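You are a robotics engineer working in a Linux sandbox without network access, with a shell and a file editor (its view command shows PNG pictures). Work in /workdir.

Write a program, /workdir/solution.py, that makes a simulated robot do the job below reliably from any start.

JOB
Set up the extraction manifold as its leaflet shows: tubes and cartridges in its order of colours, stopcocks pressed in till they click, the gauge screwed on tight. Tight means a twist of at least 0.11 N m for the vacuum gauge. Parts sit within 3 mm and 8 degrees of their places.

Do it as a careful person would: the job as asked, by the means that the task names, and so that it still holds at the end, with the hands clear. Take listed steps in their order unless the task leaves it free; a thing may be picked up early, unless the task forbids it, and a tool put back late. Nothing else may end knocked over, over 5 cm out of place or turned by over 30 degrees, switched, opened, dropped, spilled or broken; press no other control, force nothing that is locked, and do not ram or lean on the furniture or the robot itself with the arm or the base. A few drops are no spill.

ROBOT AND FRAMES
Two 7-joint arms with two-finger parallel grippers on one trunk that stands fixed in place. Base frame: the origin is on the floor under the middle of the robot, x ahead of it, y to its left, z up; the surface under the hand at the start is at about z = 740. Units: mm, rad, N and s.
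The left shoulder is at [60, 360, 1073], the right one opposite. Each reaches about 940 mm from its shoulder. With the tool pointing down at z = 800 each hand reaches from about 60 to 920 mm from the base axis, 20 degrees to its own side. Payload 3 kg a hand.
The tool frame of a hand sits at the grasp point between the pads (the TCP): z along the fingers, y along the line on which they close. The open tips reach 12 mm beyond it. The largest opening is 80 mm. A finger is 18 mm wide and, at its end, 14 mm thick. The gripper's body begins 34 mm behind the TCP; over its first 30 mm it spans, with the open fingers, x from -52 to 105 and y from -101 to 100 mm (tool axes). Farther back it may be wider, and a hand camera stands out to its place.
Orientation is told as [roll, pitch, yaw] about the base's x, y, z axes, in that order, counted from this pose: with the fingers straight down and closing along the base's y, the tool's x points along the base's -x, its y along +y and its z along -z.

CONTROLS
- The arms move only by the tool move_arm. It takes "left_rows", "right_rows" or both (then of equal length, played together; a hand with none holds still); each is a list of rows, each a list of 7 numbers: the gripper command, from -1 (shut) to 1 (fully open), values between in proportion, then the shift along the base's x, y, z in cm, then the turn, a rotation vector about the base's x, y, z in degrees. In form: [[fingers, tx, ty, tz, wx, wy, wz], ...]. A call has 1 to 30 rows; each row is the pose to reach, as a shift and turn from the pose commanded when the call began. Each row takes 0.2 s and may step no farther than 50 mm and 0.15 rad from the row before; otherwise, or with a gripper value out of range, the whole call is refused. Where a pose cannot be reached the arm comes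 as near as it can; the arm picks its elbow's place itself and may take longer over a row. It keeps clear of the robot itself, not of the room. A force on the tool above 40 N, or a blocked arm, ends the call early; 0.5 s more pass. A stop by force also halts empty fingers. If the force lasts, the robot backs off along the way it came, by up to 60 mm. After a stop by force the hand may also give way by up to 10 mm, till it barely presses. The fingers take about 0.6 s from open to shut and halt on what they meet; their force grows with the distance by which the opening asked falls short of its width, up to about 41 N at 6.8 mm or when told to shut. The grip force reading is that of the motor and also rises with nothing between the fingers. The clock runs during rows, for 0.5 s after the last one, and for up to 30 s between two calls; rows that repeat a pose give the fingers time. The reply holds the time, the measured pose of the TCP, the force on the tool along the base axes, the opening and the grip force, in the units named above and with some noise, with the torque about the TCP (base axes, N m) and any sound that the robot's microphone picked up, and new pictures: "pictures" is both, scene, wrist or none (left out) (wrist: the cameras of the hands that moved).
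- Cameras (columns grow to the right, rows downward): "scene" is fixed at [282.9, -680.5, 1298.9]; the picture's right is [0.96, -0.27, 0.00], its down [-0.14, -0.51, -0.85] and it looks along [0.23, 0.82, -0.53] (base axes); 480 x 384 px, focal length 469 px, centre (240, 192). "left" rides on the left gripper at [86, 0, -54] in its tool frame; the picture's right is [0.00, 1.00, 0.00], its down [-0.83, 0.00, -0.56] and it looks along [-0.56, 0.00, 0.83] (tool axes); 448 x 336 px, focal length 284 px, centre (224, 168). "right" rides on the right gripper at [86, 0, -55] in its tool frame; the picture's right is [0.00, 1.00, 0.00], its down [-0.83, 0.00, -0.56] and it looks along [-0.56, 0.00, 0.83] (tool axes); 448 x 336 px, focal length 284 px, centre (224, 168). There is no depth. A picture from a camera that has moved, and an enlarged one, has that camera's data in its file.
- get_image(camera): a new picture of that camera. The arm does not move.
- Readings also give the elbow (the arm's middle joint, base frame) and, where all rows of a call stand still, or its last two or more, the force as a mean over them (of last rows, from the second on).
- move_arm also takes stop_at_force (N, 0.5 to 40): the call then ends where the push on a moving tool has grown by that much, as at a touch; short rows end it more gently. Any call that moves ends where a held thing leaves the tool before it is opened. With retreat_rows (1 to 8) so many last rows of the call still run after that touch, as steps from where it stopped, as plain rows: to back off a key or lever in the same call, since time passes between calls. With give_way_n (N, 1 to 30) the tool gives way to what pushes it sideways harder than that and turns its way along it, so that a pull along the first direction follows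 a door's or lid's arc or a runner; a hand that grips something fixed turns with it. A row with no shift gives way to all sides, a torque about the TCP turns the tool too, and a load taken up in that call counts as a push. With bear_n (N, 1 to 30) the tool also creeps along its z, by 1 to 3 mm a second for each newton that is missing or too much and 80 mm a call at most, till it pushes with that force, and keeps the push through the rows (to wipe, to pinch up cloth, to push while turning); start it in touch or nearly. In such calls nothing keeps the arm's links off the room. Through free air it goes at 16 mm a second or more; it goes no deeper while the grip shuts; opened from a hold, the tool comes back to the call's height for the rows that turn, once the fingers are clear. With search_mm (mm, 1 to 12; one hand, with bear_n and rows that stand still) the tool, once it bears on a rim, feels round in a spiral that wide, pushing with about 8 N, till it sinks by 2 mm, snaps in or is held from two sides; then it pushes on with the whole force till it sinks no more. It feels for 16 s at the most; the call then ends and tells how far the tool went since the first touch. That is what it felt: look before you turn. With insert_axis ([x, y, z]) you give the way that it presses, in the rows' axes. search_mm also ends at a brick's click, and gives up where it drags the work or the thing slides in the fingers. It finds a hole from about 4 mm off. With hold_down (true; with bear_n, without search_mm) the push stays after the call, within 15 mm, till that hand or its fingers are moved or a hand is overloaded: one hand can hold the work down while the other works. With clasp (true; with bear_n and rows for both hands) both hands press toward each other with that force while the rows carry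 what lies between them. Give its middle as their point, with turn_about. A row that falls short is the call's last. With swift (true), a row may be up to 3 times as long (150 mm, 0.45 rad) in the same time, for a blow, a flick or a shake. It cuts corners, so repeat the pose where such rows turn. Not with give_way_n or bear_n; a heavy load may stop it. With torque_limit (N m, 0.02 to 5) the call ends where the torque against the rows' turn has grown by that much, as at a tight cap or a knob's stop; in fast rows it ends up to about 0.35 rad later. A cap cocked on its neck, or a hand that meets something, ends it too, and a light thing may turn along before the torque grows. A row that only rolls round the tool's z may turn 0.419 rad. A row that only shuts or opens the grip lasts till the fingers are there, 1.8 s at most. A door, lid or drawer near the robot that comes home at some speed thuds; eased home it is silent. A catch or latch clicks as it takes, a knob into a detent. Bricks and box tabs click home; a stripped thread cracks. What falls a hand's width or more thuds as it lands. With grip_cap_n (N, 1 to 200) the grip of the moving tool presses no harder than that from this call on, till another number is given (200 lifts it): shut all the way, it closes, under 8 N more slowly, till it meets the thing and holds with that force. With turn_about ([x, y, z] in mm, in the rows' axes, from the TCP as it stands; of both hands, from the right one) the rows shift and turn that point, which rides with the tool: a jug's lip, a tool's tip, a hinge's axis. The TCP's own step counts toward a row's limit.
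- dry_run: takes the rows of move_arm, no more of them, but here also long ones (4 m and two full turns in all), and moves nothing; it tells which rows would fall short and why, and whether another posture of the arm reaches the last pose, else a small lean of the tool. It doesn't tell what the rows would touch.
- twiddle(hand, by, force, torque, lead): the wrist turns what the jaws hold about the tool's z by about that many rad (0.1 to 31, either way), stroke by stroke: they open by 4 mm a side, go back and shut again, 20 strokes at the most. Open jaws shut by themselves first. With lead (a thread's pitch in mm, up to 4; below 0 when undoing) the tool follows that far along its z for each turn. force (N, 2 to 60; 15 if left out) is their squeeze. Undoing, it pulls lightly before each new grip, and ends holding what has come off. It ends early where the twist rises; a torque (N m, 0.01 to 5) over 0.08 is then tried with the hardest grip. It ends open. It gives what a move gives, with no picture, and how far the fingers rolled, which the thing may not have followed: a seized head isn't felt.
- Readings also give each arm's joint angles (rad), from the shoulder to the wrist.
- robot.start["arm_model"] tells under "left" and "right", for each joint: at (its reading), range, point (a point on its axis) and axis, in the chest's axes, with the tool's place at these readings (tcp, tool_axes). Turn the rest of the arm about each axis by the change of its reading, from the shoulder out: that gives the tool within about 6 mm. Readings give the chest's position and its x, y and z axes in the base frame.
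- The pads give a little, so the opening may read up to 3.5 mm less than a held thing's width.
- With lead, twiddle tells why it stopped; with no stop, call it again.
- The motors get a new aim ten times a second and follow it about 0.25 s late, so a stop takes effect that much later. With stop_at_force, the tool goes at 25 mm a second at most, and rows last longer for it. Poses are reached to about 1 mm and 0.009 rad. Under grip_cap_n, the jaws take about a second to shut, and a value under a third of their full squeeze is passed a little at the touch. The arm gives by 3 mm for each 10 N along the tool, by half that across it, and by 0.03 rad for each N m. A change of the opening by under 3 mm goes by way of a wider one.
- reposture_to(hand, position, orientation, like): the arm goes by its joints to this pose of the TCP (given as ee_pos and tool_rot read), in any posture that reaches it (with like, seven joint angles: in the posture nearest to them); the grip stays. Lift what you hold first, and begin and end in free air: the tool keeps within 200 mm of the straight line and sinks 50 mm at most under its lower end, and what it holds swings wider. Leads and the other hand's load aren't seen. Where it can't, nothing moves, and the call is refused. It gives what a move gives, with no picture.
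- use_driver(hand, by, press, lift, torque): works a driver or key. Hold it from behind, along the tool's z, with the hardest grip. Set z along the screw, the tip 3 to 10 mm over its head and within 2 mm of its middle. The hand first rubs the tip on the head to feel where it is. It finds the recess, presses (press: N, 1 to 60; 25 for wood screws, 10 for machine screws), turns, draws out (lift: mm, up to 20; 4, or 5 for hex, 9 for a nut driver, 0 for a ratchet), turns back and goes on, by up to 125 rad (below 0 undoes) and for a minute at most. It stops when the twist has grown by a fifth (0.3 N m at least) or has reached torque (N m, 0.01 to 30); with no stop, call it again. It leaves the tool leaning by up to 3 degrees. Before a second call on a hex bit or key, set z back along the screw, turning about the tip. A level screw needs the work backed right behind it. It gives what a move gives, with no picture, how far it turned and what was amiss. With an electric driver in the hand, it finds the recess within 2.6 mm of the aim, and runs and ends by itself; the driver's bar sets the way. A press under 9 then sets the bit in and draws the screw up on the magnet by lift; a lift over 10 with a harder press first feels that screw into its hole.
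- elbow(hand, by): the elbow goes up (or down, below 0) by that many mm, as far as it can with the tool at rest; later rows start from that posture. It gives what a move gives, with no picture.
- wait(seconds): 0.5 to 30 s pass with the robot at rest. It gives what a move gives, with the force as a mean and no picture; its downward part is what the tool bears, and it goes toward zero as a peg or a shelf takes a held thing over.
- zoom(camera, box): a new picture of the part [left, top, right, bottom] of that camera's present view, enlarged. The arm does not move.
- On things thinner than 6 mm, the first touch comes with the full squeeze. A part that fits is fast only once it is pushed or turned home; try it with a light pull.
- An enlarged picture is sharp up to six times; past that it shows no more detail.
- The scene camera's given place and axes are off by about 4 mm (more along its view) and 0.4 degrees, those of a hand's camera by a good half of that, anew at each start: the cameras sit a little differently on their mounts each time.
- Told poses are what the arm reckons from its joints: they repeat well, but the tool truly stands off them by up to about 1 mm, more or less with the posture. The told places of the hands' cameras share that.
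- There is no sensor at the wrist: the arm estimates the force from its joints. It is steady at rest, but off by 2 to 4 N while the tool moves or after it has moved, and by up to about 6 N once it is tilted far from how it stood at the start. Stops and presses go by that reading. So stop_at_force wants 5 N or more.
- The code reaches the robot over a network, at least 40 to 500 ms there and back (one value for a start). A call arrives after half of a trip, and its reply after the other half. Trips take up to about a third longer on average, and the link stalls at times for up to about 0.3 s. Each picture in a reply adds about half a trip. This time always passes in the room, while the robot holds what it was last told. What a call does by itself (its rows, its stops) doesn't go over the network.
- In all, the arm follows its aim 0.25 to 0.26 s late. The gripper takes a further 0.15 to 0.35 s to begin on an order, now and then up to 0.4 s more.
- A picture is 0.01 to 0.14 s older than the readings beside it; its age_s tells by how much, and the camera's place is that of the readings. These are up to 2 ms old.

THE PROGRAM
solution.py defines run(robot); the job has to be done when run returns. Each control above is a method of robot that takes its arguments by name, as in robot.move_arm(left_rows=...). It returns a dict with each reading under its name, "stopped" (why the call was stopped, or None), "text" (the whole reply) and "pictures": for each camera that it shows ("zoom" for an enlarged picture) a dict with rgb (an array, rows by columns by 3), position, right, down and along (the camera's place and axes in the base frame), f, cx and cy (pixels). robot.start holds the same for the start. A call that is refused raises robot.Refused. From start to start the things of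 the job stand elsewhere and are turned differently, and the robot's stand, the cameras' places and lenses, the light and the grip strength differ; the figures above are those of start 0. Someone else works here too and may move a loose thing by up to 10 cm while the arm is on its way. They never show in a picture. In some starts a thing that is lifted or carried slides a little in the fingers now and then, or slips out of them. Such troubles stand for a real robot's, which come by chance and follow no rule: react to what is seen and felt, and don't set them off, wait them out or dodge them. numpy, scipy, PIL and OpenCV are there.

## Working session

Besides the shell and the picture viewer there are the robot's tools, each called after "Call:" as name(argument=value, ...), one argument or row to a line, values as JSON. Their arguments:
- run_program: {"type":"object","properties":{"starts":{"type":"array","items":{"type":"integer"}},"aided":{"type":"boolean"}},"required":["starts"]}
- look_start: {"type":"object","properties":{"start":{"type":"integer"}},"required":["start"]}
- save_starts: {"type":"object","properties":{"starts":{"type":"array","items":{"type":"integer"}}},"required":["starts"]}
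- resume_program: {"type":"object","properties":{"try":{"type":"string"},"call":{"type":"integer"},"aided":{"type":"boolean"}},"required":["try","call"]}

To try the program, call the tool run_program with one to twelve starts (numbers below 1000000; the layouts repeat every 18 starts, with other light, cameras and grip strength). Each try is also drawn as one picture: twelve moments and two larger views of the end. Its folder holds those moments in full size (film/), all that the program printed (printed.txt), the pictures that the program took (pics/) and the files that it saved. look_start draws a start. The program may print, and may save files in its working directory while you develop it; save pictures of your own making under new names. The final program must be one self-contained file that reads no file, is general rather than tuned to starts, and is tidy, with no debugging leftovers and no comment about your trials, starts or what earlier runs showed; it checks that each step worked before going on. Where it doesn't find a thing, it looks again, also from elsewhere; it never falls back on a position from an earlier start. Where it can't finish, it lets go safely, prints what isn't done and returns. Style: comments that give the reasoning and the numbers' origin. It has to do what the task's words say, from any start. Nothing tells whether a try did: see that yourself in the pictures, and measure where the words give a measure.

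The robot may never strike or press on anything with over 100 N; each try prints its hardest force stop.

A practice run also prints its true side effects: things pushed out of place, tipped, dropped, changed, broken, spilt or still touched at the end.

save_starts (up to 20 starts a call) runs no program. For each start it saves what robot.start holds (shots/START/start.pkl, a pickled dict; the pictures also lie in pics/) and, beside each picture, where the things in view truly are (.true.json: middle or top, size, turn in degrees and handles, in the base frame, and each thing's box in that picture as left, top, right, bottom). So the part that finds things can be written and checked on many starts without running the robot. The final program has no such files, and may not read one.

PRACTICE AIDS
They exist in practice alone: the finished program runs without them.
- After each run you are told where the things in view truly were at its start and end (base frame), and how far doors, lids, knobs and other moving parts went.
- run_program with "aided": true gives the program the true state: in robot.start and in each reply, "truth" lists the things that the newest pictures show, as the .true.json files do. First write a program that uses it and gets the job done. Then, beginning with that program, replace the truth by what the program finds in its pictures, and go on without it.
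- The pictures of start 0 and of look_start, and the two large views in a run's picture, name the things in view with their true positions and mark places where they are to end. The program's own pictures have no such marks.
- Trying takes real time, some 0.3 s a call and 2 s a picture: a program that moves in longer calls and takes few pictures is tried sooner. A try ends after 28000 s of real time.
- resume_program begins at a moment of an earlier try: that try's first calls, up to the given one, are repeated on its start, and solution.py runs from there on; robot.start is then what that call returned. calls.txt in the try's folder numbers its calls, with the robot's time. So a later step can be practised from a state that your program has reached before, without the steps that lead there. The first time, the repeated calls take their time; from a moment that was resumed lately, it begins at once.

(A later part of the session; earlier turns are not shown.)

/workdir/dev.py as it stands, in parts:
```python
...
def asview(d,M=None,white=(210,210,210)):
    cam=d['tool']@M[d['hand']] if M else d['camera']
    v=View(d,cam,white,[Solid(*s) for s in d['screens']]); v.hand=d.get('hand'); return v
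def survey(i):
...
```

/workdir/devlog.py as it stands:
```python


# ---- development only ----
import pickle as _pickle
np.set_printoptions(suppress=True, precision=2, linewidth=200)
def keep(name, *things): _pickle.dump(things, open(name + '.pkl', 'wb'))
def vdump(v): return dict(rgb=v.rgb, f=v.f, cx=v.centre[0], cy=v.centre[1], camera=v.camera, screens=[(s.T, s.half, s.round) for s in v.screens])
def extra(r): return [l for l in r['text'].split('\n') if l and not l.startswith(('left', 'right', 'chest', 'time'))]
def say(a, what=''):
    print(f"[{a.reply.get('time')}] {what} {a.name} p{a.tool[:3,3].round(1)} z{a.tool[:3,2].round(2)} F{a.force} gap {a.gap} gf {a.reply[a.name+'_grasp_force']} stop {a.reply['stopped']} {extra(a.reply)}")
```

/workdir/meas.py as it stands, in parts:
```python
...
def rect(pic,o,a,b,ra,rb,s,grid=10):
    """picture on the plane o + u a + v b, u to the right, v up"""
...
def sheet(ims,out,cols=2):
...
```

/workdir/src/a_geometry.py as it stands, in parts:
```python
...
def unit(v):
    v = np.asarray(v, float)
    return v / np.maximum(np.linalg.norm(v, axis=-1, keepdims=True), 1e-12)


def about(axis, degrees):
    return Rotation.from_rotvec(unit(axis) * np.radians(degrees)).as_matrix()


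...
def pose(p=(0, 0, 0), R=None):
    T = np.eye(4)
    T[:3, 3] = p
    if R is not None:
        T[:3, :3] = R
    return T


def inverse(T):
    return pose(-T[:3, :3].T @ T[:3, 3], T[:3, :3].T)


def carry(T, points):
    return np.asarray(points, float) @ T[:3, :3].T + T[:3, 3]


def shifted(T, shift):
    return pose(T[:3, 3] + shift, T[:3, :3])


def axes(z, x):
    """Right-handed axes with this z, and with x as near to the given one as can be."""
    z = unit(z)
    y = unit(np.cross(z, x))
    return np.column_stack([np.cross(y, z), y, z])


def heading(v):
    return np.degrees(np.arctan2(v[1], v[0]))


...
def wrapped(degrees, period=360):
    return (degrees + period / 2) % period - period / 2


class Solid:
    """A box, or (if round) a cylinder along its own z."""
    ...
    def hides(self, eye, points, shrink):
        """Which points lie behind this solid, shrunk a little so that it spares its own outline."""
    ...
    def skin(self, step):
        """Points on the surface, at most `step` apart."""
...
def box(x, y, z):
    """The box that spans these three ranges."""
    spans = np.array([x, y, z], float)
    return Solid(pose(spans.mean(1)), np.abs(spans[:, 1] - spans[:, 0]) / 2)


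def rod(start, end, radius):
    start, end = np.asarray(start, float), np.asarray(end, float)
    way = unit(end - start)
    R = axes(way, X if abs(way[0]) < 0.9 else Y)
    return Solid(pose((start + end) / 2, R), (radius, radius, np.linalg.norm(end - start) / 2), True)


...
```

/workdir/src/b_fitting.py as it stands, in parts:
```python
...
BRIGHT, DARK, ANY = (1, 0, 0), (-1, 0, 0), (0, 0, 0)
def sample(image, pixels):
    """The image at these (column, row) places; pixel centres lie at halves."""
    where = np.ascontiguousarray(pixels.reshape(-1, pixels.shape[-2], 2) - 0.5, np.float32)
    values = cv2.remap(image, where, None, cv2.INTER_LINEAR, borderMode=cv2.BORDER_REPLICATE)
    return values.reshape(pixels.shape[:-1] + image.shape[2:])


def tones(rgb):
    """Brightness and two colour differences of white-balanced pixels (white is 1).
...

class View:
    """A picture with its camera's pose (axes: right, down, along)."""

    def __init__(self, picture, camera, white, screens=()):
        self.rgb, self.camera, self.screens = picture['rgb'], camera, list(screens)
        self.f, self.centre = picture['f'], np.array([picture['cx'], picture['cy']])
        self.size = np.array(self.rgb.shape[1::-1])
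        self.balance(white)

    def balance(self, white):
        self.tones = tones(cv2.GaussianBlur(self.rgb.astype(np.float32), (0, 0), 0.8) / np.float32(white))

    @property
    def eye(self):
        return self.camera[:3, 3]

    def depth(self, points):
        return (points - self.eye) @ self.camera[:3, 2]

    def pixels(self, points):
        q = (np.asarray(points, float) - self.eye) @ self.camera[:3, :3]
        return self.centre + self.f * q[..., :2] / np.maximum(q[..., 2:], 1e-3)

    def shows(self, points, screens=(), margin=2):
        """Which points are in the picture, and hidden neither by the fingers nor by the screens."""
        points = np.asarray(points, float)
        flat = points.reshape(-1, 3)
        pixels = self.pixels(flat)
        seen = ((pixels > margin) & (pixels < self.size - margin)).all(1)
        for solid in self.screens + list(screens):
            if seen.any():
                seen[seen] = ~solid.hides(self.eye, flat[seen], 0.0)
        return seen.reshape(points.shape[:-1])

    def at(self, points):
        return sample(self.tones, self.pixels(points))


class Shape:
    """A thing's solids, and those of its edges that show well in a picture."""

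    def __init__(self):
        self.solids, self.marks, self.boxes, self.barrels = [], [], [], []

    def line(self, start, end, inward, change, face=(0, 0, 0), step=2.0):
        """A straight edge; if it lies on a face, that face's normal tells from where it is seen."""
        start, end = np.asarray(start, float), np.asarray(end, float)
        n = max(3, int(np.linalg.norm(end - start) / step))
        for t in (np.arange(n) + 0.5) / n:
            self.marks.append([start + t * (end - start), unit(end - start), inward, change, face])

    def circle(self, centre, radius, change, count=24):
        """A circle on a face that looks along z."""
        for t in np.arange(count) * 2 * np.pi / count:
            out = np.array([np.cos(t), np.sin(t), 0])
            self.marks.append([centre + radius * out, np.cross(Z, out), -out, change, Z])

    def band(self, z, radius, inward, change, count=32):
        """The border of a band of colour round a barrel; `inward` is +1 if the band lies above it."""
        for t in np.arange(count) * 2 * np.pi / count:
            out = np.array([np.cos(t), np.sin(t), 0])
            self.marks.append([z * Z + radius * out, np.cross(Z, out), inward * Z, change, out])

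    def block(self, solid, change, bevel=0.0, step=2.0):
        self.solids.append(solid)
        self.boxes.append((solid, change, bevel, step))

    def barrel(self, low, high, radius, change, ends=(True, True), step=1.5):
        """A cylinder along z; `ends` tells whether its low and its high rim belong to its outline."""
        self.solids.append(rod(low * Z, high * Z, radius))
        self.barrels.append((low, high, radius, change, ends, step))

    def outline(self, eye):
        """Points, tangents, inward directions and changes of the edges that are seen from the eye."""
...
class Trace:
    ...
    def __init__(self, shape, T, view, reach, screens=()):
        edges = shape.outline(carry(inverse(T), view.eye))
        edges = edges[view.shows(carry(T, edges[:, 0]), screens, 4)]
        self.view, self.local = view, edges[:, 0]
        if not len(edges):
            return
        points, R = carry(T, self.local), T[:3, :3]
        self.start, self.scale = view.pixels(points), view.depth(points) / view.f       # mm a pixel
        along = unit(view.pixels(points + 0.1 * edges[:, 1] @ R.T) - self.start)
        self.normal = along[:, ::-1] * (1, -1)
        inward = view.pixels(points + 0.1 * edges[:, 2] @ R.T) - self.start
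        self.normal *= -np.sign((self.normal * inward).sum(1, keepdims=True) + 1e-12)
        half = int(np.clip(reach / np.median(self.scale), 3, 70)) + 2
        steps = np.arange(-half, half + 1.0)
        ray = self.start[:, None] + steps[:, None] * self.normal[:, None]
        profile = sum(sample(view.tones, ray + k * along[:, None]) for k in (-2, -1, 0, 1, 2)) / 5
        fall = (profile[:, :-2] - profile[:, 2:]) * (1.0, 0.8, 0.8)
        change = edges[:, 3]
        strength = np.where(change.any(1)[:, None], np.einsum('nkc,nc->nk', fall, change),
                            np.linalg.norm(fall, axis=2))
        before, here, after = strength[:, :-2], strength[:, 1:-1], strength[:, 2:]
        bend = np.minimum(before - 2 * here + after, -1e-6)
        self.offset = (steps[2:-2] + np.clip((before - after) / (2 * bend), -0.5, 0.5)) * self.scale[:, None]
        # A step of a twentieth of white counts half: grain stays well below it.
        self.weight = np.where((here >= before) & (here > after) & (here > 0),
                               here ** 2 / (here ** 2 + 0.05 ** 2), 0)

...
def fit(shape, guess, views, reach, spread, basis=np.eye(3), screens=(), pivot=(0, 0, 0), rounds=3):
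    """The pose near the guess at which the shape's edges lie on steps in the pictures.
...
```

View /workdir/tmp/a.png

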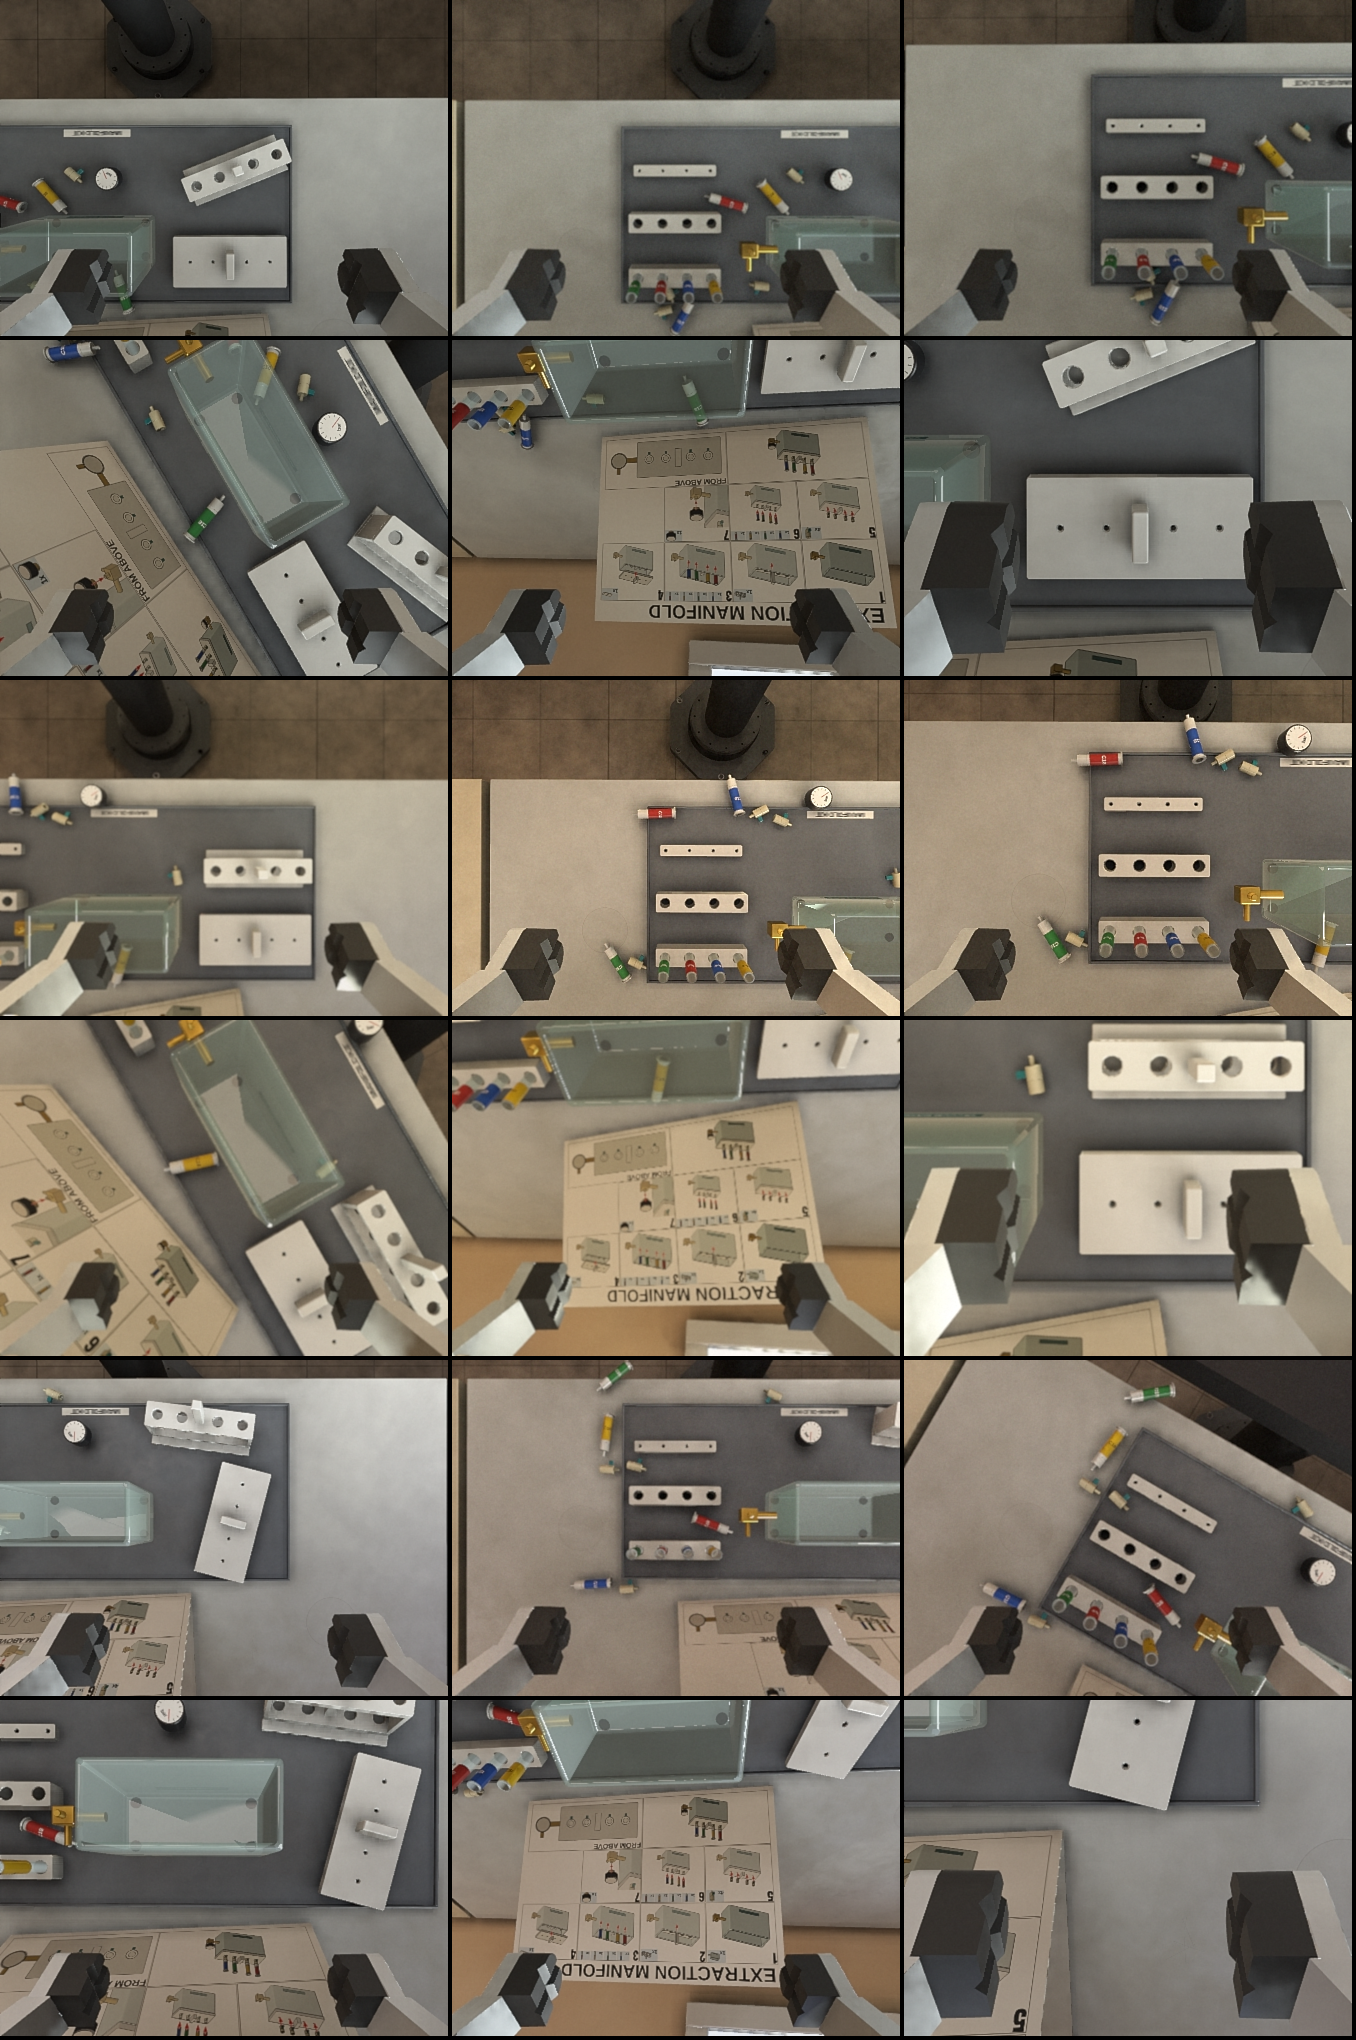

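```bash
cd /workdir; cat > tmp/v1.py <<'E'
import sys; sys.path.insert(0,'/workdir')
from dev import *
from meas import rect
def pic(v): return dict(rgb=v.rgb,f=v.f,cx=v.centre[0],cy=v.centre[1],position=v.eye,right=v.camera[:3,0],down=v.camera[:3,1],along=v.camera[:3,2])
ims=[]
for i,n in [(2,'leafz'),(14,'leaf')]:
    s=survey(i); t=s['things']('leaflet')[0]; R=about(Z,t['yaw']+90)
    o=np.array([*t['centre'][:2],743.])+R@(-96.5,0,0)
    ims.append(rect(pic(s['V'][n]),o,R@-Y,R@(.5,0,.866),(-220,220),(-10,310),2.6,20))
sheet(ims[:1],'tmp/a.png',1)
sheet(ims[1:],'tmp/b.png',1)
E
python tmp/v1.py
```

```text
(no output)
```

View /workdir/tmp/a.png

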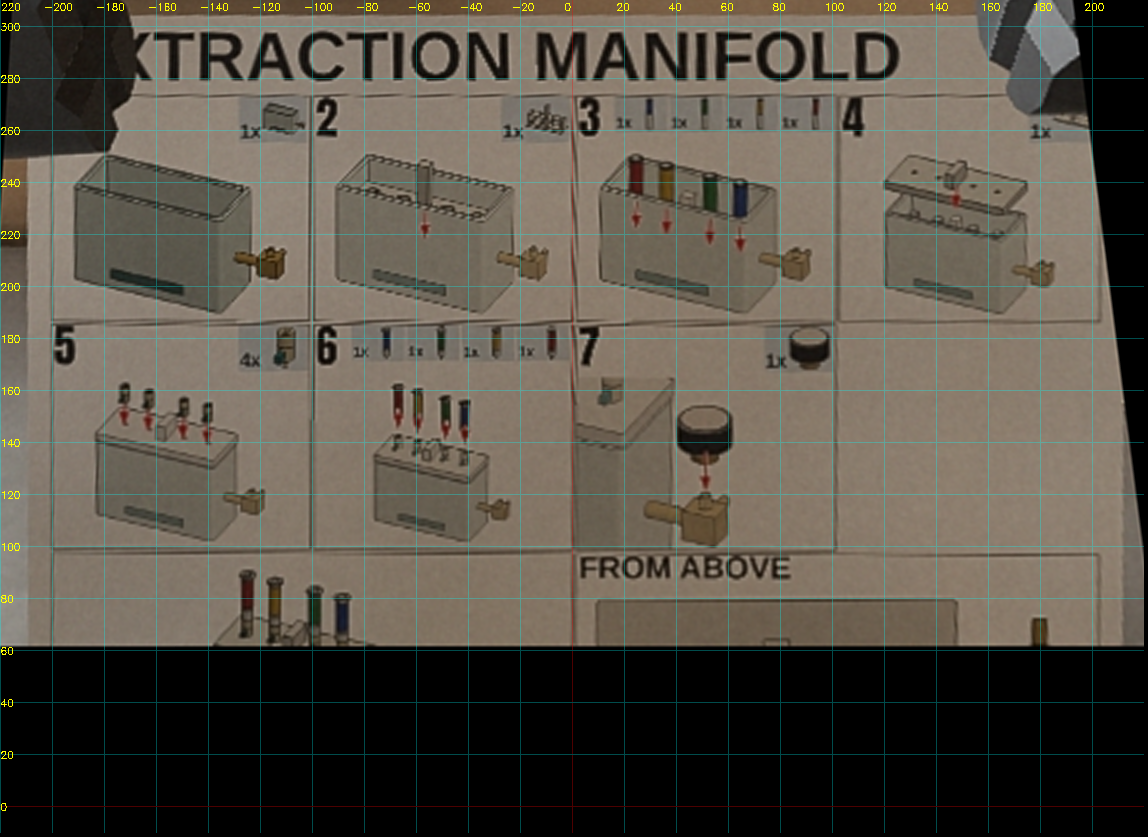

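```bash
cd /workdir; python - <<'E'
import re
s=open('src/b_fitting.py').read()
old=s[s.index('class View:'):s.index('class Shape:')]
new='''class View:
    """A picture with its camera's pose (axes: right, down, along), less what the fingers cover."""

    def __init__(self, picture, camera, white, covers=()):
        self.rgb, self.camera, self.eye = picture['rgb'], camera, camera[:3, 3]
        self.f, self.centre = picture['f'], np.array([picture['cx'], picture['cy']])
        self.tones = tones(cv2.GaussianBlur(self.rgb.astype(np.float32), (0, 0), 0.8) / np.float32(white))
        self.clear = np.zeros(self.rgb.shape[:2], np.uint8)
        self.clear[4:-4, 4:-4] = 1
        for solid in covers:
            corners = np.clip(self.pixels(solid.skin(1000)), -2e4, 2e4).astype(np.int32)
            cv2.fillConvexPoly(self.clear, cv2.convexHull(corners), 0)

    def depth(self, points):
        return (points - self.eye) @ self.camera[:3, 2]

    def pixels(self, points):
        q = (np.asarray(points, float) - self.eye) @ self.camera[:3, :3]
        return self.centre + self.f * q[..., :2] / np.maximum(q[..., 2:], 1e-3)

    def point(self, pixels, height):
        """Where the pixels' lines of sight come down to that height."""
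        sight = (np.asarray(pixels) - self.centre) / self.f @ self.camera[:3, :2].T + self.camera[:3, 2]
        return self.eye + sight * (height - self.eye[2]) / np.minimum(sight[..., 2:], -1e-3)

    def shows(self, points, screens=()):
        """Which points are in the picture, and hidden neither by the fingers nor by the screens."""
        points = np.asarray(points, float)
        seen = sample(self.clear, self.pixels(points)) > 0
        for solid in screens:
            if seen.any():
                seen[seen] = ~solid.hides(self.eye, points[seen], 0.0)
        return seen

    def at(self, points):
        return sample(self.tones, self.pixels(points))

    def across(self, points, tangents, inward):
        """The directions in the picture along edges, and across them from the inside out."""
        start = self.pixels(points)
        along = unit(self.pixels(points + 0.1 * tangents) - start)
        normal = along[:, ::-1] * (1, -1)
        side = (normal * (self.pixels(points + 0.1 * inward) - start)).sum(1, keepdims=True)
        return along, np.where(side > 0, -normal, normal)


'''
s=s.replace(old,new)
old=s[s.index("        edges = edges[view.shows(carry(T, edges[:, 0]), screens, 4)]"):s.index("        half = int(np.clip(reach")]
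new='''        edges = edges[view.shows(carry(T, edges[:, 0]), screens)]
        self.view, self.local = view, edges[:, 0]
        if not len(edges):
            return
        points, R = carry(T, self.local), T[:3, :3]
        self.start, self.scale = view.pixels(points), view.depth(points) / view.f       # mm a pixel
        along, self.normal = view.across(points, edges[:, 1] @ R.T, edges[:, 2] @ R.T)
'''
s=s.replace(old,new)
s=s.replace('''        fall = (profile[:, :-2] - profile[:, 2:]) * (1.0, 0.8, 0.8)
        change = edges[:, 3]
        strength = np.where(change.any(1)[:, None], np.einsum('nkc,nc->nk', fall, change),
                            np.linalg.norm(fall, axis=2))
''','''        strength = contrast(profile[:, :-2] - profile[:, 2:], edges[:, None, 3])
''')
s=s.replace('''class View:''','''def contrast(fall, change):
    """How strongly these falls of the tones show the expected change."""
    fall = fall * np.float32((1.0, 0.8, 0.8))           # the colour differences are the grainier
    return np.where(change.any(-1), (fall * np.float32(change)).sum(-1), np.sqrt((fall * fall).sum(-1)))


class View:''')
s=s.replace('''    where = np.ascontiguousarray(pixels.reshape(-1, pixels.shape[-2], 2) - 0.5, np.float32)
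    values = cv2.remap(image, where, None, cv2.INTER_LINEAR, borderMode=cv2.BORDER_REPLICATE)
''','''    if not pixels.size:
        return np.zeros(pixels.shape[:-1] + image.shape[2:], image.dtype)
    where = np.ascontiguousarray(np.clip(pixels, -9, 1e4).reshape(-1, pixels.shape[-2], 2) - 0.5, np.float32)
    values = cv2.remap(image, where, None, cv2.INTER_LINEAR, borderMode=cv2.BORDER_REPLICATE)
''')
s=s.replace('''    def circle(self, centre''','''    def polygon(self, corners, change, face=Z, step=2.0):
        """The sides of a convex patch on a face."""
        corners = np.asarray(corners, float)
        for start, end in zip(corners, np.roll(corners, -1, 0)):
            inward = unit(np.cross(face, end - start))
            self.line(start, end, inward * np.sign(inward @ (corners.mean(0) - start)), change, face, step)

    def circle(self, centre''')
s+='''

def search(shape, guesses, views, span, step, count=1):
    """The best few of the guesses, each shifted over a level grid, as (score, pose).

    The score, up to 1, tells how many of the shape's edge points have the right change of tone
    between one step inside and one step outside of them.
    """
    ticks = [np.arange(-(s // step), s // step + 1) * step for s in np.broadcast_to(span, 2)]
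    shifts = np.stack(np.meshgrid(*ticks, [0]), -1).reshape(-1, 3)

    def scores(T, places, most):
        total, seen = np.zeros(len(places)), np.full(len(places), 1e-9)
        for view in views:
            edges = shape.outline(carry(inverse(T), view.eye))
            edges = edges[np.linspace(0, len(edges) - 1, most).astype(int)]
            points = carry(T, edges[:, 0])
            normal = view.across(points, edges[:, 1] @ T[:3, :3].T, edges[:, 2] @ T[:3, :3].T)[1]
            normal *= np.maximum(0.8 * step * view.f / view.depth(points), 1.2)[:, None]
            pixels = view.pixels(places[:, None] + points)
            fall = contrast(sample(view.tones, pixels - normal) - sample(view.tones, pixels + normal), edges[:, 3])
            clear = sample(view.clear, pixels)
            total += (clear * fall / (np.abs(fall) + 0.1)).mean(1)
            seen += clear.mean(1)
        return total / np.maximum(seen, 0.8)

    found = []
    for T in guesses:
        # A first pass with few edge points leaves only the promising places for the full count.
        places = shifts[np.argsort(-scores(T, shifts, 40))[:150]] if len(shifts) > 300 else shifts
        score = scores(T, places, 160)
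        found += [(score[k], shifted(T, places[k])) for k in np.argsort(-score)[:count]]
    return sorted(found, key=lambda hit: -hit[0])[:count]
'''
open('src/b_fitting.py','w').write(s)
E
cat > src/c_things.py <<'E'


# --------------------------------------------------------------------------------------------------
# The kit's parts, as measured in enlarged pictures. Each stands upright on its own origin; the long
# ones lie along y, with the tank's front toward -x and its valve toward -y.
# --------------------------------------------------------------------------------------------------

TRAY_DEPTH, RIM_HEIGHT = 6.0, 3.0       # the tray's floor over the table, and its rim over the floor
TANK_TOP = 133.0
PLACES = (69.0, 29.0, -29.0, -69.0)     # y of the carrier's holes and the lid's ports, left to right
RACK_PLACES = [np.array([60.0, -261.0 + y, 0.0]) for y in (63, 21, -21, -63)]       # tubes on the tray
COLOURS = {'red': (0, 1, 0), 'yellow': (0, 0, 1), 'green': (0, -1, 0), 'blue': (0, 0, -1)}     # as changes


def rectangle(x, y, z):
    return [(x[0], y[0], z), (x[1], y[0], z), (x[1], y[1], z), (x[0], y[1], z)]


def make_tray():
    """The tray with its three racks; the origin is on its floor where the tank stands."""
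    shape = Shape()
    x, y = (-205, 115), (-358, 342)
    shape.polygon(rectangle(x, y, RIM_HEIGHT / 2), DARK, step=12)
    shape.solids.append(box(x, y, (-TRAY_DEPTH, 0)))
    for k, inward in ((0, 5), (1, -5)):
        shape.solids.append(box((x[k], x[k] + inward), y, (0, RIM_HEIGHT)))
        shape.solids.append(box(x, (y[k], y[k] + inward), (0, RIM_HEIGHT)))
    for middle, half_x, half_y, top in ((60, 16, 79, 26), (-35, 16, 79, 30), (-125, 10, 73, 11)):
        shape.block(box((middle - half_x, middle + half_x), (-261 - half_y, -261 + half_y), (0, top)), BRIGHT, 1, 6)
    for place in RACK_PLACES:
        shape.circle(np.array([-35, place[1], 30]), 8.7, DARK, 10)
    return shape


def make_tank():
    shape = Shape()
    glass = (0.3, -1, 0)                # a little lighter and greener than what lies behind it
    shape.boxes.append((box((-44, 44), (-98, 98), (2.5, TANK_TOP)), glass, 1.5, 3))
    for x, y in itertools.product((-30, 30), (-80, 80)):
        shape.circle(np.array([x, y, 2.5]), 8, DARK, 16)
    shape.block(box((-11, 11), (-156, -130), (48, 71.5)), COLOURS['yellow'], 1.5)
    return shape


# Glass hides nothing, so the tank's bulk is kept apart from its shape: body, valve, pipe and spout.
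TANK_BULK = [box((-44, 44), (-98, 98), (0, TANK_TOP)), box((-11, 11), (-156, -130), (48, 71.5)),
             rod((0, -143, 70), (0, -143, 82), 5), rod((0, -130, 60), (0, -98, 60), 6),
             rod((0, -143, 60), (38, -143, 60), 5)]


def make_lid():
    shape = Shape()
    shape.block(box((-44, 44), (-98, 98), (5, 17.5)), BRIGHT, 1, 4)
    shape.solids += [box((-37, 37), (-91, 91), (0, 5)), box((-21, 21), (-7, 7), (17.5, 43))]
    for y in PLACES:
        shape.circle(np.array([0, y, 16.8]), 2.6, DARK, 10)
    return shape


def make_carrier():
    shape = Shape()
    shape.block(box((-20, 20), (-88, 88), (50, 56)), BRIGHT, 1, 4)
    shape.block(box((-34, 34), (-88, 88), (0, 3.4)), BRIGHT, 0.5, 4)
    shape.solids += [box((-7, 7), (-7, 7), (3.4, 112))]
    for y in PLACES:
        shape.circle(np.array([0, y, 56]), 8.9, DARK, 20)
    return shape


def make_gauge():
    shape = Shape()
    shape.solids += [rod(11 * Z, 32 * Z, 20), rod(0 * Z, 11 * Z, 9)]
    shape.circle(32 * Z, 17.5, BRIGHT, 48)
    return shape


def make_tube(colour):
    shape = Shape()
    shape.barrel(54, 96, 8.1, COLOURS[colour])
    shape.solids.append(rod(0 * Z, 100 * Z, 8))
    return shape


def make_stopcock():
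    """The origin is at the shoulder over the tip, and the handle points along x."""
    shape = Shape()
    shape.barrel(0, 25, 7, COLOURS['yellow'], step=1)
    shape.barrel(-8.6, 0, 2.2, COLOURS['yellow'], (True, False), 1)
    shape.block(box((5, 16.8), (-2.3, 2.3), (3.1, 9.9)), (-0.3, -1, -0.3), 0.5, 0.6)
    return shape


def make_cartridge(colour):
    """The origin is at the shoulder over the tip."""
    shape = Shape()
    shape.barrel(19.5, 61.2, 7.85, COLOURS[colour], (False, False))
    shape.band(19.5, 7.85, 1, COLOURS[colour])
    shape.band(61.2, 7.85, -1, COLOURS[colour])
    shape.barrel(0, 19.5, 7.8, ANY, (True, False))
    shape.barrel(65.5, 67.5, 10.5, ANY)
    shape.barrel(-8.3, 0, 2.2, ANY, (True, False), 1)
    shape.solids.append(rod(61.2 * Z, 65.5 * Z, 7.8))
    return shape


def on_board(u, v):
    """A point of the leaflet, u to the right of its middle and v up its 30 degree slope."""
    u, v = np.broadcast_arrays(u, v)
    return np.stack([0.5 * v, -u, 3 + 0.866 * v], -1)


def make_leaflet():
    """The origin is on the table under the middle of the board's foot. It is known by its dark prints."""
    shape, face = Shape(), np.array([-0.866, 0, 0.5])
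    tank = np.array([(-192, 200), (-192, 236), (-180, 248), (-125, 235), (-125, 199), (-137, 187.5)])
    for corners in (tank, tank + (100.5, 0), tank + (201, 0), [(-195, 277), (124, 277), (124, 296), (-195, 296)],
                    [(8, 15), (147, 15), (147, 77), (8, 77)],
                    [(-138, 27), (-138, 58), (-128, 66), (-78, 57), (-78, 27), (-88, 17)]):
        shape.polygon(on_board(*np.transpose(corners)), DARK, face, 8)
    shape.solids.append(Solid(pose(on_board(0, 151) - 4 * face, axes(on_board(0, 1) - 3 * Z, face)), (3, 212, 153)))
    shape.solids.append(box((20, 160), (-150, 150), (0, 30)))       # its foot plate
    return shape


TRAY, TANK, LID, CARRIER, GAUGE, STOPCOCK, LEAFLET = (
    make_tray(), make_tank(), make_lid(), make_carrier(), make_gauge(), make_stopcock(), make_leaflet())
TUBES = {colour: make_tube(colour) for colour in COLOURS}
CARTRIDGES = {colour: make_cartridge(colour) for colour in COLOURS}
E
sed -i "s/, screens=\[(s.T, s.half, s.round) for s in v.screens\])/, clear=v.clear)/" devlog.py
python - <<'E'
s=open('/workdir/dev.py').read()
s=s.replace("v=View(d,cam,white,[Solid(*s) for s in d['screens']]); v.hand=d.get('hand'); return v","v=View(d,cam,white,[Solid(*s) for s in d.get('screens',())]); v.hand=d.get('hand')\n    if 'clear' in d: v.clear=d['clear']\n    return v")
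open('/workdir/dev.py','w').write(s)
E
cat > tmp/t2.py <<'E'
import sys; sys.path.insert(0,'/workdir')
from dev import *
FLAT=(5,5,.3,.1,.1,3)
out={}
for i in map(int,sys.argv[1:]):
    s=survey(i); V=s['V']; O=[V['overL'],V['overR']]; t0=time.time()
    sc,T=search(TRAY,[pose((600,80,746),about(Z,a)) for a in range(-30,31,3)],O,(250,300),7)[0]
    K,q=fit(TRAY,T,O,10,FLAT); t1=time.time()
    print(i,'tray',round(sc,2),round(q,2),(K[:3,3]-s['kit']).round(1),round(heading(K[:3,0]),2),f'{t1-t0:.1f}s',end=' | ')
    T,q=fit(TANK,K,[V['overL'],V['overR'],V['B']],6,FLAT); print('tank',round(q,2),(T[:3,3]-s['kit']).round(1),round(heading(T[:3,0]),2),end=' | ')
    o={'tray':K,'tank':T}
    for n,sh in(('lid',LID),('carrier',CARRIER)):
        sc,T=search(sh,[K@pose((-40,220,0),about(Z,a)) for a in range(0,180,5)],O,(200,200),5)[0]
        T,q=fit(sh,T,O,8,FLAT); tr=s['things'](n)[0]; o[n]=T
        print(n,round(sc,2),round(q,2),(T[:2,3]-tr['centre'][:2]).round(1),round(wrapped(heading(T[:3,1])-tr['yaw'],180),1),end=' | ')
    sc,T=search(GAUGE,[K@pose((-40,-60,-3))],O,(300,450),5)[0]
    T,q=fit(GAUGE,T,O,6,(5,5,3,.1,.1,.1));tr=s['things']('gauge')[0]; print('gauge',round(sc,2),round(q,2),(T[:3,3]-tr['centre']+(0,0,16)).round(1),end=' | '); o['gauge']=T
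    t2=time.time()
    sc,T=search(LEAFLET,[K@pose((190,0,-6),about(Z,a)) for a in range(-20,21,2)],[V['leaf']],(110,300),5)[0]
    T,q=fit(LEAFLET,T,[V['leaf'],V['B']],8,FLAT); o['leaflet']=T
    print('leaf',round(sc,2),round(q,2),(T[:2,3]-s['kit'][:2]).round(),round(heading(T[:3,0]),1),f'{t2-t1:.1f} {time.time()-t2:.1f}s')
    pickle.dump(o,open(f'/workdir/tmp/big{i}.pkl','wb'))
E
(python tmp/t2.py 0 1 2 3 4 5 6 7 8 > tmp/o1.txt & python tmp/t2.py 9 10 11 12 13 14 15 16 17 > tmp/o2.txt; wait); cat tmp/o1.txt tmp/o2.txt
```

```text
0 tray 0.73 0.62 [-0.3 -1.3  0. ] 0.13 1.7s | tank 0.43 [-0.1  0.8 -1.5] 0.17 | lid 0.85 0.87 [0.5 2.4] 0.2 | carrier 0.74 0.73 [0.3 1.6] 0.3 | gauge 0.85 0.93 [ 0.1 -0.1 -2.7] | leaf 0.52 0.51 [167. -64.] 4.6 5.8 0.6s
1 tray 0.65 0.57 [-0.9  1.   0.1] -0.27 1.5s | tank 0.32 [-1.   0.6 -0.4] -0.06 | lid 0.86 0.84 [0.8 1.1] 0.0 | carrier 0.81 0.8 [0.2 1. ] 0.2 | gauge 0.8 0.74 [-0.9  1.1  0.7] | leaf 0.56 0.56 [156.  55.] -5.8 5.3 0.6s
2 tray 0.68 0.57 [-0.7  0.7  0.2] -0.09 1.6s | tank 0.3 [ 0.6 -0.8 -0.5] -0.24 | lid 0.82 0.91 [ 1.7 -0.6] 0.2 | carrier 0.74 0.71 [ 1.5 -0.9] -0.0 | gauge 0.83 0.95 [ 3.4 -0.4  3.9] | leaf 0.46 0.48 [144.  -0.] -1.7 5.1 0.6s
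3 tray 0.66 0.67 [-1.8  0.7 -0. ] 0.15 1.5s | tank 0.39 [-1.4 -0.5 -0.4] -0.08 | lid 0.84 0.82 [-1.   0.5] 0.4 | carrier 0.63 0.72 [-1.6  0.8] -0.4 | gauge 0.85 0.94 [-1.   0.5  1.3] | leaf 0.51 0.53 [145. -46.] 2.5 5.0 0.6s
4 tray 0.72 0.67 [-1.7 -0.1  0.3] 0.17 1.5s | tank 0.37 [-1.7  0.1  0.2] -0.15 | lid 0.87 0.91 [0.8 0.3] -0.0 | carrier 0.77 0.86 [-0.9  0.8] 0.1 | gauge 0.86 0.89 [-1.3  0.   0.6] | leaf 0.52 0.51 [138.  55.] -0.1 5.2 0.6s
5 tray 0.64 0.57 [0.6 0.6 0.3] -0.14 1.5s | tank 0.24 [-0.5 -0.1  0. ] -0.25 | lid 0.83 0.78 [ 2.  -0.2] -0.1 | carrier 0.78 0.77 [ 1.8 -0.6] -0.1 | gauge 0.77 0.58 [1.3 0.1 1.3] | leaf 0.52 0.47 [165.   8.] -9.4 5.3 0.6s
6 tray 0.67 0.71 [-1.3  0.4  0.1] 0.09 1.5s | tank 0.28 [-1.3  0.2  0.2] 0.27 | lid 0.88 0.88 [0.2 1.1] 0.0 | carrier 0.78 0.87 [-0.8  0.9] -0.0 | gauge 0.88 0.99 [-1.5  0.2 -2.4] | leaf 0.53 0.54 [157.  53.] 4.4 4.9 0.6s
7 tray 0.63 0.56 [-1.9 -0.2  0.3] -0.01 1.5s | tank 0.29 [-1.9 -0.6  0.6] -0.21 | lid 0.83 0.96 [ 0.3 -1.6] -0.3 | carrier 0.76 0.82 [-0.5 -0.9] -0.3 | gauge 0.86 0.96 [-1.2 -0.7 -1.6] | leaf 0.46 0.5 [176.  17.] -9.6 5.0 0.6s
8 tray 0.68 0.6 [0.2 1.9 0.2] 0.44 1.4s | tank 0.22 [-1.7  0.1 -0.1] 0.37 | lid 0.72 0.69 [0.2 1.5] 0.1 | carrier 0.74 0.85 [-1.3  1.1] -0.1 | gauge 0.8 0.67 [0.1 1.8 1.7] | leaf 0.5 0.51 [143.  88.] 3.1 5.5 0.6s
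9 tray 0.69 0.74 [-1.  -0.6  0.1] -0.06 1.6s | tank 0.32 [-0.4 -0.1 -0.6] -0.21 | lid 0.81 0.83 [0.2 0.1] -0.1 | carrier 0.77 0.83 [-0.   0.4] -0.3 | gauge 0.87 0.97 [-0.2 -0.1 -0.5] | leaf 0.48 0.52 [164.  -7.] 5.4 6.0 0.6s
10 tray 0.67 0.61 [-1.8 -0.3  0.1] 0.48 1.5s | tank 0.23 [-2.2 -0.1  0.3] -0.01 | lid 0.83 0.87 [-0.4 -0.5] -0.1 | carrier 0.77 0.75 [-2.  -0.4] -0.0 | gauge 0.8 0.71 [-0.9 -0.9 -0.3] | leaf 0.52 0.51 [165.  -4.] 9.8 4.9 0.6s
11 tray 0.67 0.52 [-0.4  0.6  0.1] -0.06 1.5s | tank 0.35 [ 0.1 -0.2 -0.6] -0.14 | lid 0.84 0.77 [2.  0.4] -0.0 | carrier 0.76 0.62 [1.9 0.2] -0.1 | gauge 0.81 0.59 [0.1 0.7 1.8] | leaf 0.52 0.51 [161.  71.] -2.1 4.8 0.6s
12 tray 0.67 0.67 [-0.7 -1.3  0.2] -0.05 1.7s | tank 0.28 [-0.  -0.5  0.3] 0.09 | lid 0.77 0.8 [ 1.4 -0.5] -0.0 | carrier 0.74 0.8 [ 0.4 -0.1] 0.0 | gauge 0.87 0.94 [ 0.  -0.9 -0.7] | leaf 0.51 0.53 [161.  56.] 1.3 5.4 0.6s
13 tray 0.58 0.57 [-0.5  2.8  0.3] 0.65 1.6s | tank 0.26 [-2.1 -0.8  0.4] 0.03 | lid 0.86 0.78 [ 1.7 -0.2] -0.2 | carrier 0.79 0.83 [-0.4 -0.4] -0.5 | gauge 0.83 0.98 [ 1.9  2.4 -2.2] | leaf 0.55 0.53 [159.  67.] 1.2 5.3 0.6s
14 tray 0.62 0.61 [-0.7 -0.3 -0. ] 0.15 1.5s | tank 0.25 [-0.3  1.5 -1.2] 0.4 | lid 0.81 0.92 [-0.6  2.1] 0.1 | carrier 0.66 0.79 [-1.5  1.8] 0.4 | gauge 0.81 0.95 [ 0.3  0.4 -1.9] | leaf 0.45 0.5 [165. -82.] -1.7 5.3 0.6s
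15 tray 0.67 0.6 [-0.9 -0.9 -0.1] 0.31 1.6s | tank 0.41 [-1.2  0.8 -0.9] 0.16 | lid 0.81 0.74 [-0.3  2.8] -0.0 | carrier 0.7 0.79 [-0.3  2. ] -0.0 | gauge 0.87 0.88 [-1.   1.4 -0.9] | leaf 0.54 0.53 [148. -19.] -0.4 5.4 0.6s
16 tray 0.68 0.68 [ 0.9 -1.  -0. ] 0.0 1.5s | tank 0.2 [-0.6 -1.  -0.2] -0.13 | lid 0.78 0.64 [ 0.8 -1.8] 0.3 | carrier 0.74 0.59 [ 0.  -1.3] 0.2 | gauge 0.79 0.57 [ 1.6 -1.5  2.4] | leaf 0.48 0.49 [164.   5.] -1.5 5.4 0.7s
17 tray 0.71 0.69 [0.4 0.7 0. ] 0.15 1.7s | tank 0.22 [-0.9 -0.2  0. ] -0.02 | lid 0.74 0.61 [ 0.3 -1.2] 0.3 | carrier 0.64 0.61 [-0.  -0.5] 0.7 | gauge 0.79 0.79 [1.  0.2 2.7] | leaf 0.5 0.51 [ 149. -101.] 1.8 5.4 0.6s
```

```bash
cd /workdir; cat >> dev.py <<'E'
def survey2(i):
    s=survey(i); b=pickle.load(open(f'/workdir/tmp/big{i}.pkl','rb')); s.update(b); W={}
    P=np.concatenate([carry(b['tray'],[(-35+dx,-261+y,30) for dx in(-12,0,12) for y in(-42,0,42)]),carry(b['lid'],[(x,y,17.5) for x in(-30,30) for y in(-80,-50,50,80)])])
    for h,n in(('left','overL'),('right','overR')):
        v=s['V'][n]; W[h]=np.median(sample(v.rgb,v.pixels(P[v.shows(P)])),0)
    s['W']=W; s['V']={n:asview(d,s['M'],W[d['hand']]) for n,d in s['views'].items()}
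    return s
E
cat > tmp/v1.py <<'E'
import sys; sys.path.insert(0,'/workdir')
from dev import *
ims=[]
for i in [0,3,8,10,13,16]:
    s=survey2(i); print(i,s['W'])
    for n in ['A','B']:
        v=s['V'][n]; t=v.tones
        ims.append(np.clip(np.dstack([128+t[...,1]*250+t[...,2]*125,128-t[...,1]*250+t[...,2]*125,128-t[...,2]*250]),0,255).astype(np.uint8))
sheet(ims,'tmp/a.png',3)
for i in range(18):
    s=survey2(i); o=[]
    for t in s['things']('stopcock'):
        for n in 'AB':
            v=s['V'][n]; c=np.array([t['centre']])
            if v.shows(c,[x.at(s['tank']) for x in TANK_BULK])[0]:
                u=v.pixels(c)[0].astype(int); bg=np.median(v.tones[max(u[1]-15,0):u[1]+15,max(u[0]-15,0):u[0]+15].reshape(-1,3),0)
                o.append(f"{v.at(c)[0]}/{bg[2]:.2f}"); break
    print(i,*o)
E
python tmp/v1.py
```

```text
0 {'left': array([179.5, 179.5, 172.5]), 'right': array([181., 181., 171.])}
3 {'left': array([192. , 188.5, 182.5]), 'right': array([182., 167., 152.])}
8 {'left': array([160. , 159. , 151.5]), 'right': array([168., 164., 151.])}
10 {'left': array([200. , 188.5, 171.5]), 'right': array([218., 196., 168.])}
13 {'left': array([224.5, 232.5, 227. ]), 'right': array([187., 192., 185.])}
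16 {'left': array([233. , 238.5, 238.5]), 'right': array([178.5, 176.5, 171. ])}
0 [ 0.78 -0.04  0.05]/-0.06 [ 0.83 -0.08  0.01]/0.01 [ 0.75 -0.18 -0.07]/-0.02 [0.76 0.05 0.16]/0.02
1 [0.82 0.01 0.12]/-0.01 [ 0.64 -0.06  0.04]/0.05 [ 0.55 -0.13 -0.03]/0.01 [0.8  0.04 0.19]/-0.05
2 [ 1.15 -0.03  0.03]/-0.00 [0.78 0.01 0.08]/-0.02 [ 0.82 -0.03  0.06]/0.00 [0.83 0.03 0.12]/-0.04
3 [ 0.6  -0.22 -0.1 ]/-0.02 [0.61 0.06 0.17]/0.02 [0.81 0.04 0.14]/0.00 [0.82 0.04 0.13]/-0.04
4 [ 0.68 -0.01  0.08]/-0.00 [ 0.62 -0.01  0.09]/0.03 [ 0.94 -0.02  0.01]/-0.05 [0.76 0.05 0.13]/0.00
5 [0.86 0.05 0.16]/0.02 [0.87 0.03 0.13]/-0.06 [ 0.65 -0.13 -0.02]/-0.06 [0.75 0.03 0.14]/-0.05
6 [0.77 0.05 0.18]/0.02 [0.6  0.04 0.16]/-0.06 [0.68 0.05 0.17]/-0.03 [ 0.76 -0.02  0.1 ]/0.01
7 [0.5  0.05 0.16]/0.00 [1.24 0.01 0.08]/-0.03 [ 0.66 -0.15 -0.04]/-0.05 [0.82 0.02 0.09]/0.05
8 [0.8  0.02 0.15]/-0.01 [ 0.51 -0.    0.02]/0.02 [0.86 0.03 0.14]/-0.05 [0.72 0.05 0.16]/0.02
9 [0.67 0.05 0.15]/0.01 [0.88 0.02 0.11]/-0.06 [ 0.52 -0.    0.09]/-0.02 [ 0.76 -0.01  0.09]/0.00
10 [ 0.86 -0.04  0.01]/-0.02 [0.9  0.02 0.11]/-0.05 [ 0.61 -0.06  0.08]/0.02
11 [ 0.56 -0.11  0.  ]/-0.06 [0.9  0.03 0.13]/0.00 [ 0.83 -0.09 -0.04]/-0.06 [0.76 0.05 0.15]/0.00
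12 [0.72 0.   0.07]/-0.03 [0.81 0.03 0.15]/-0.00 [1.05 0.02 0.11]/-0.02 [0.71 0.03 0.16]/-0.08
13 [0.89 0.02 0.11]/0.01 [0.85 0.02 0.11]/-0.06 [ 0.52 -0.21 -0.09]/-0.08 [ 0.58 -0.01  0.12]/-0.02
14 [0.38 0.03 0.11]/-0.05 [0.6  0.08 0.16]/-0.01 [0.55 0.02 0.13]/-0.08 [0.67 0.03 0.13]/0.01
15 [0.71 0.03 0.14]/-0.06 [ 1.07 -0.02  0.06]/-0.03 [ 0.56 -0.07  0.06]/0.02 [ 0.68 -0.03  0.03]/0.01
16 [0.56 0.05 0.16]/-0.03 [0.84 0.05 0.16]/0.01 [0.69 0.03 0.13]/-0.06 [ 0.75 -0.07  0.03]/0.00
17 [ 0.67 -0.05  0.07]/0.00 [0.74 0.01 0.13]/0.02 [ 0.64 -0.01  0.1 ]/-0.06 [0.86 0.02 0.12]/-0.01
```

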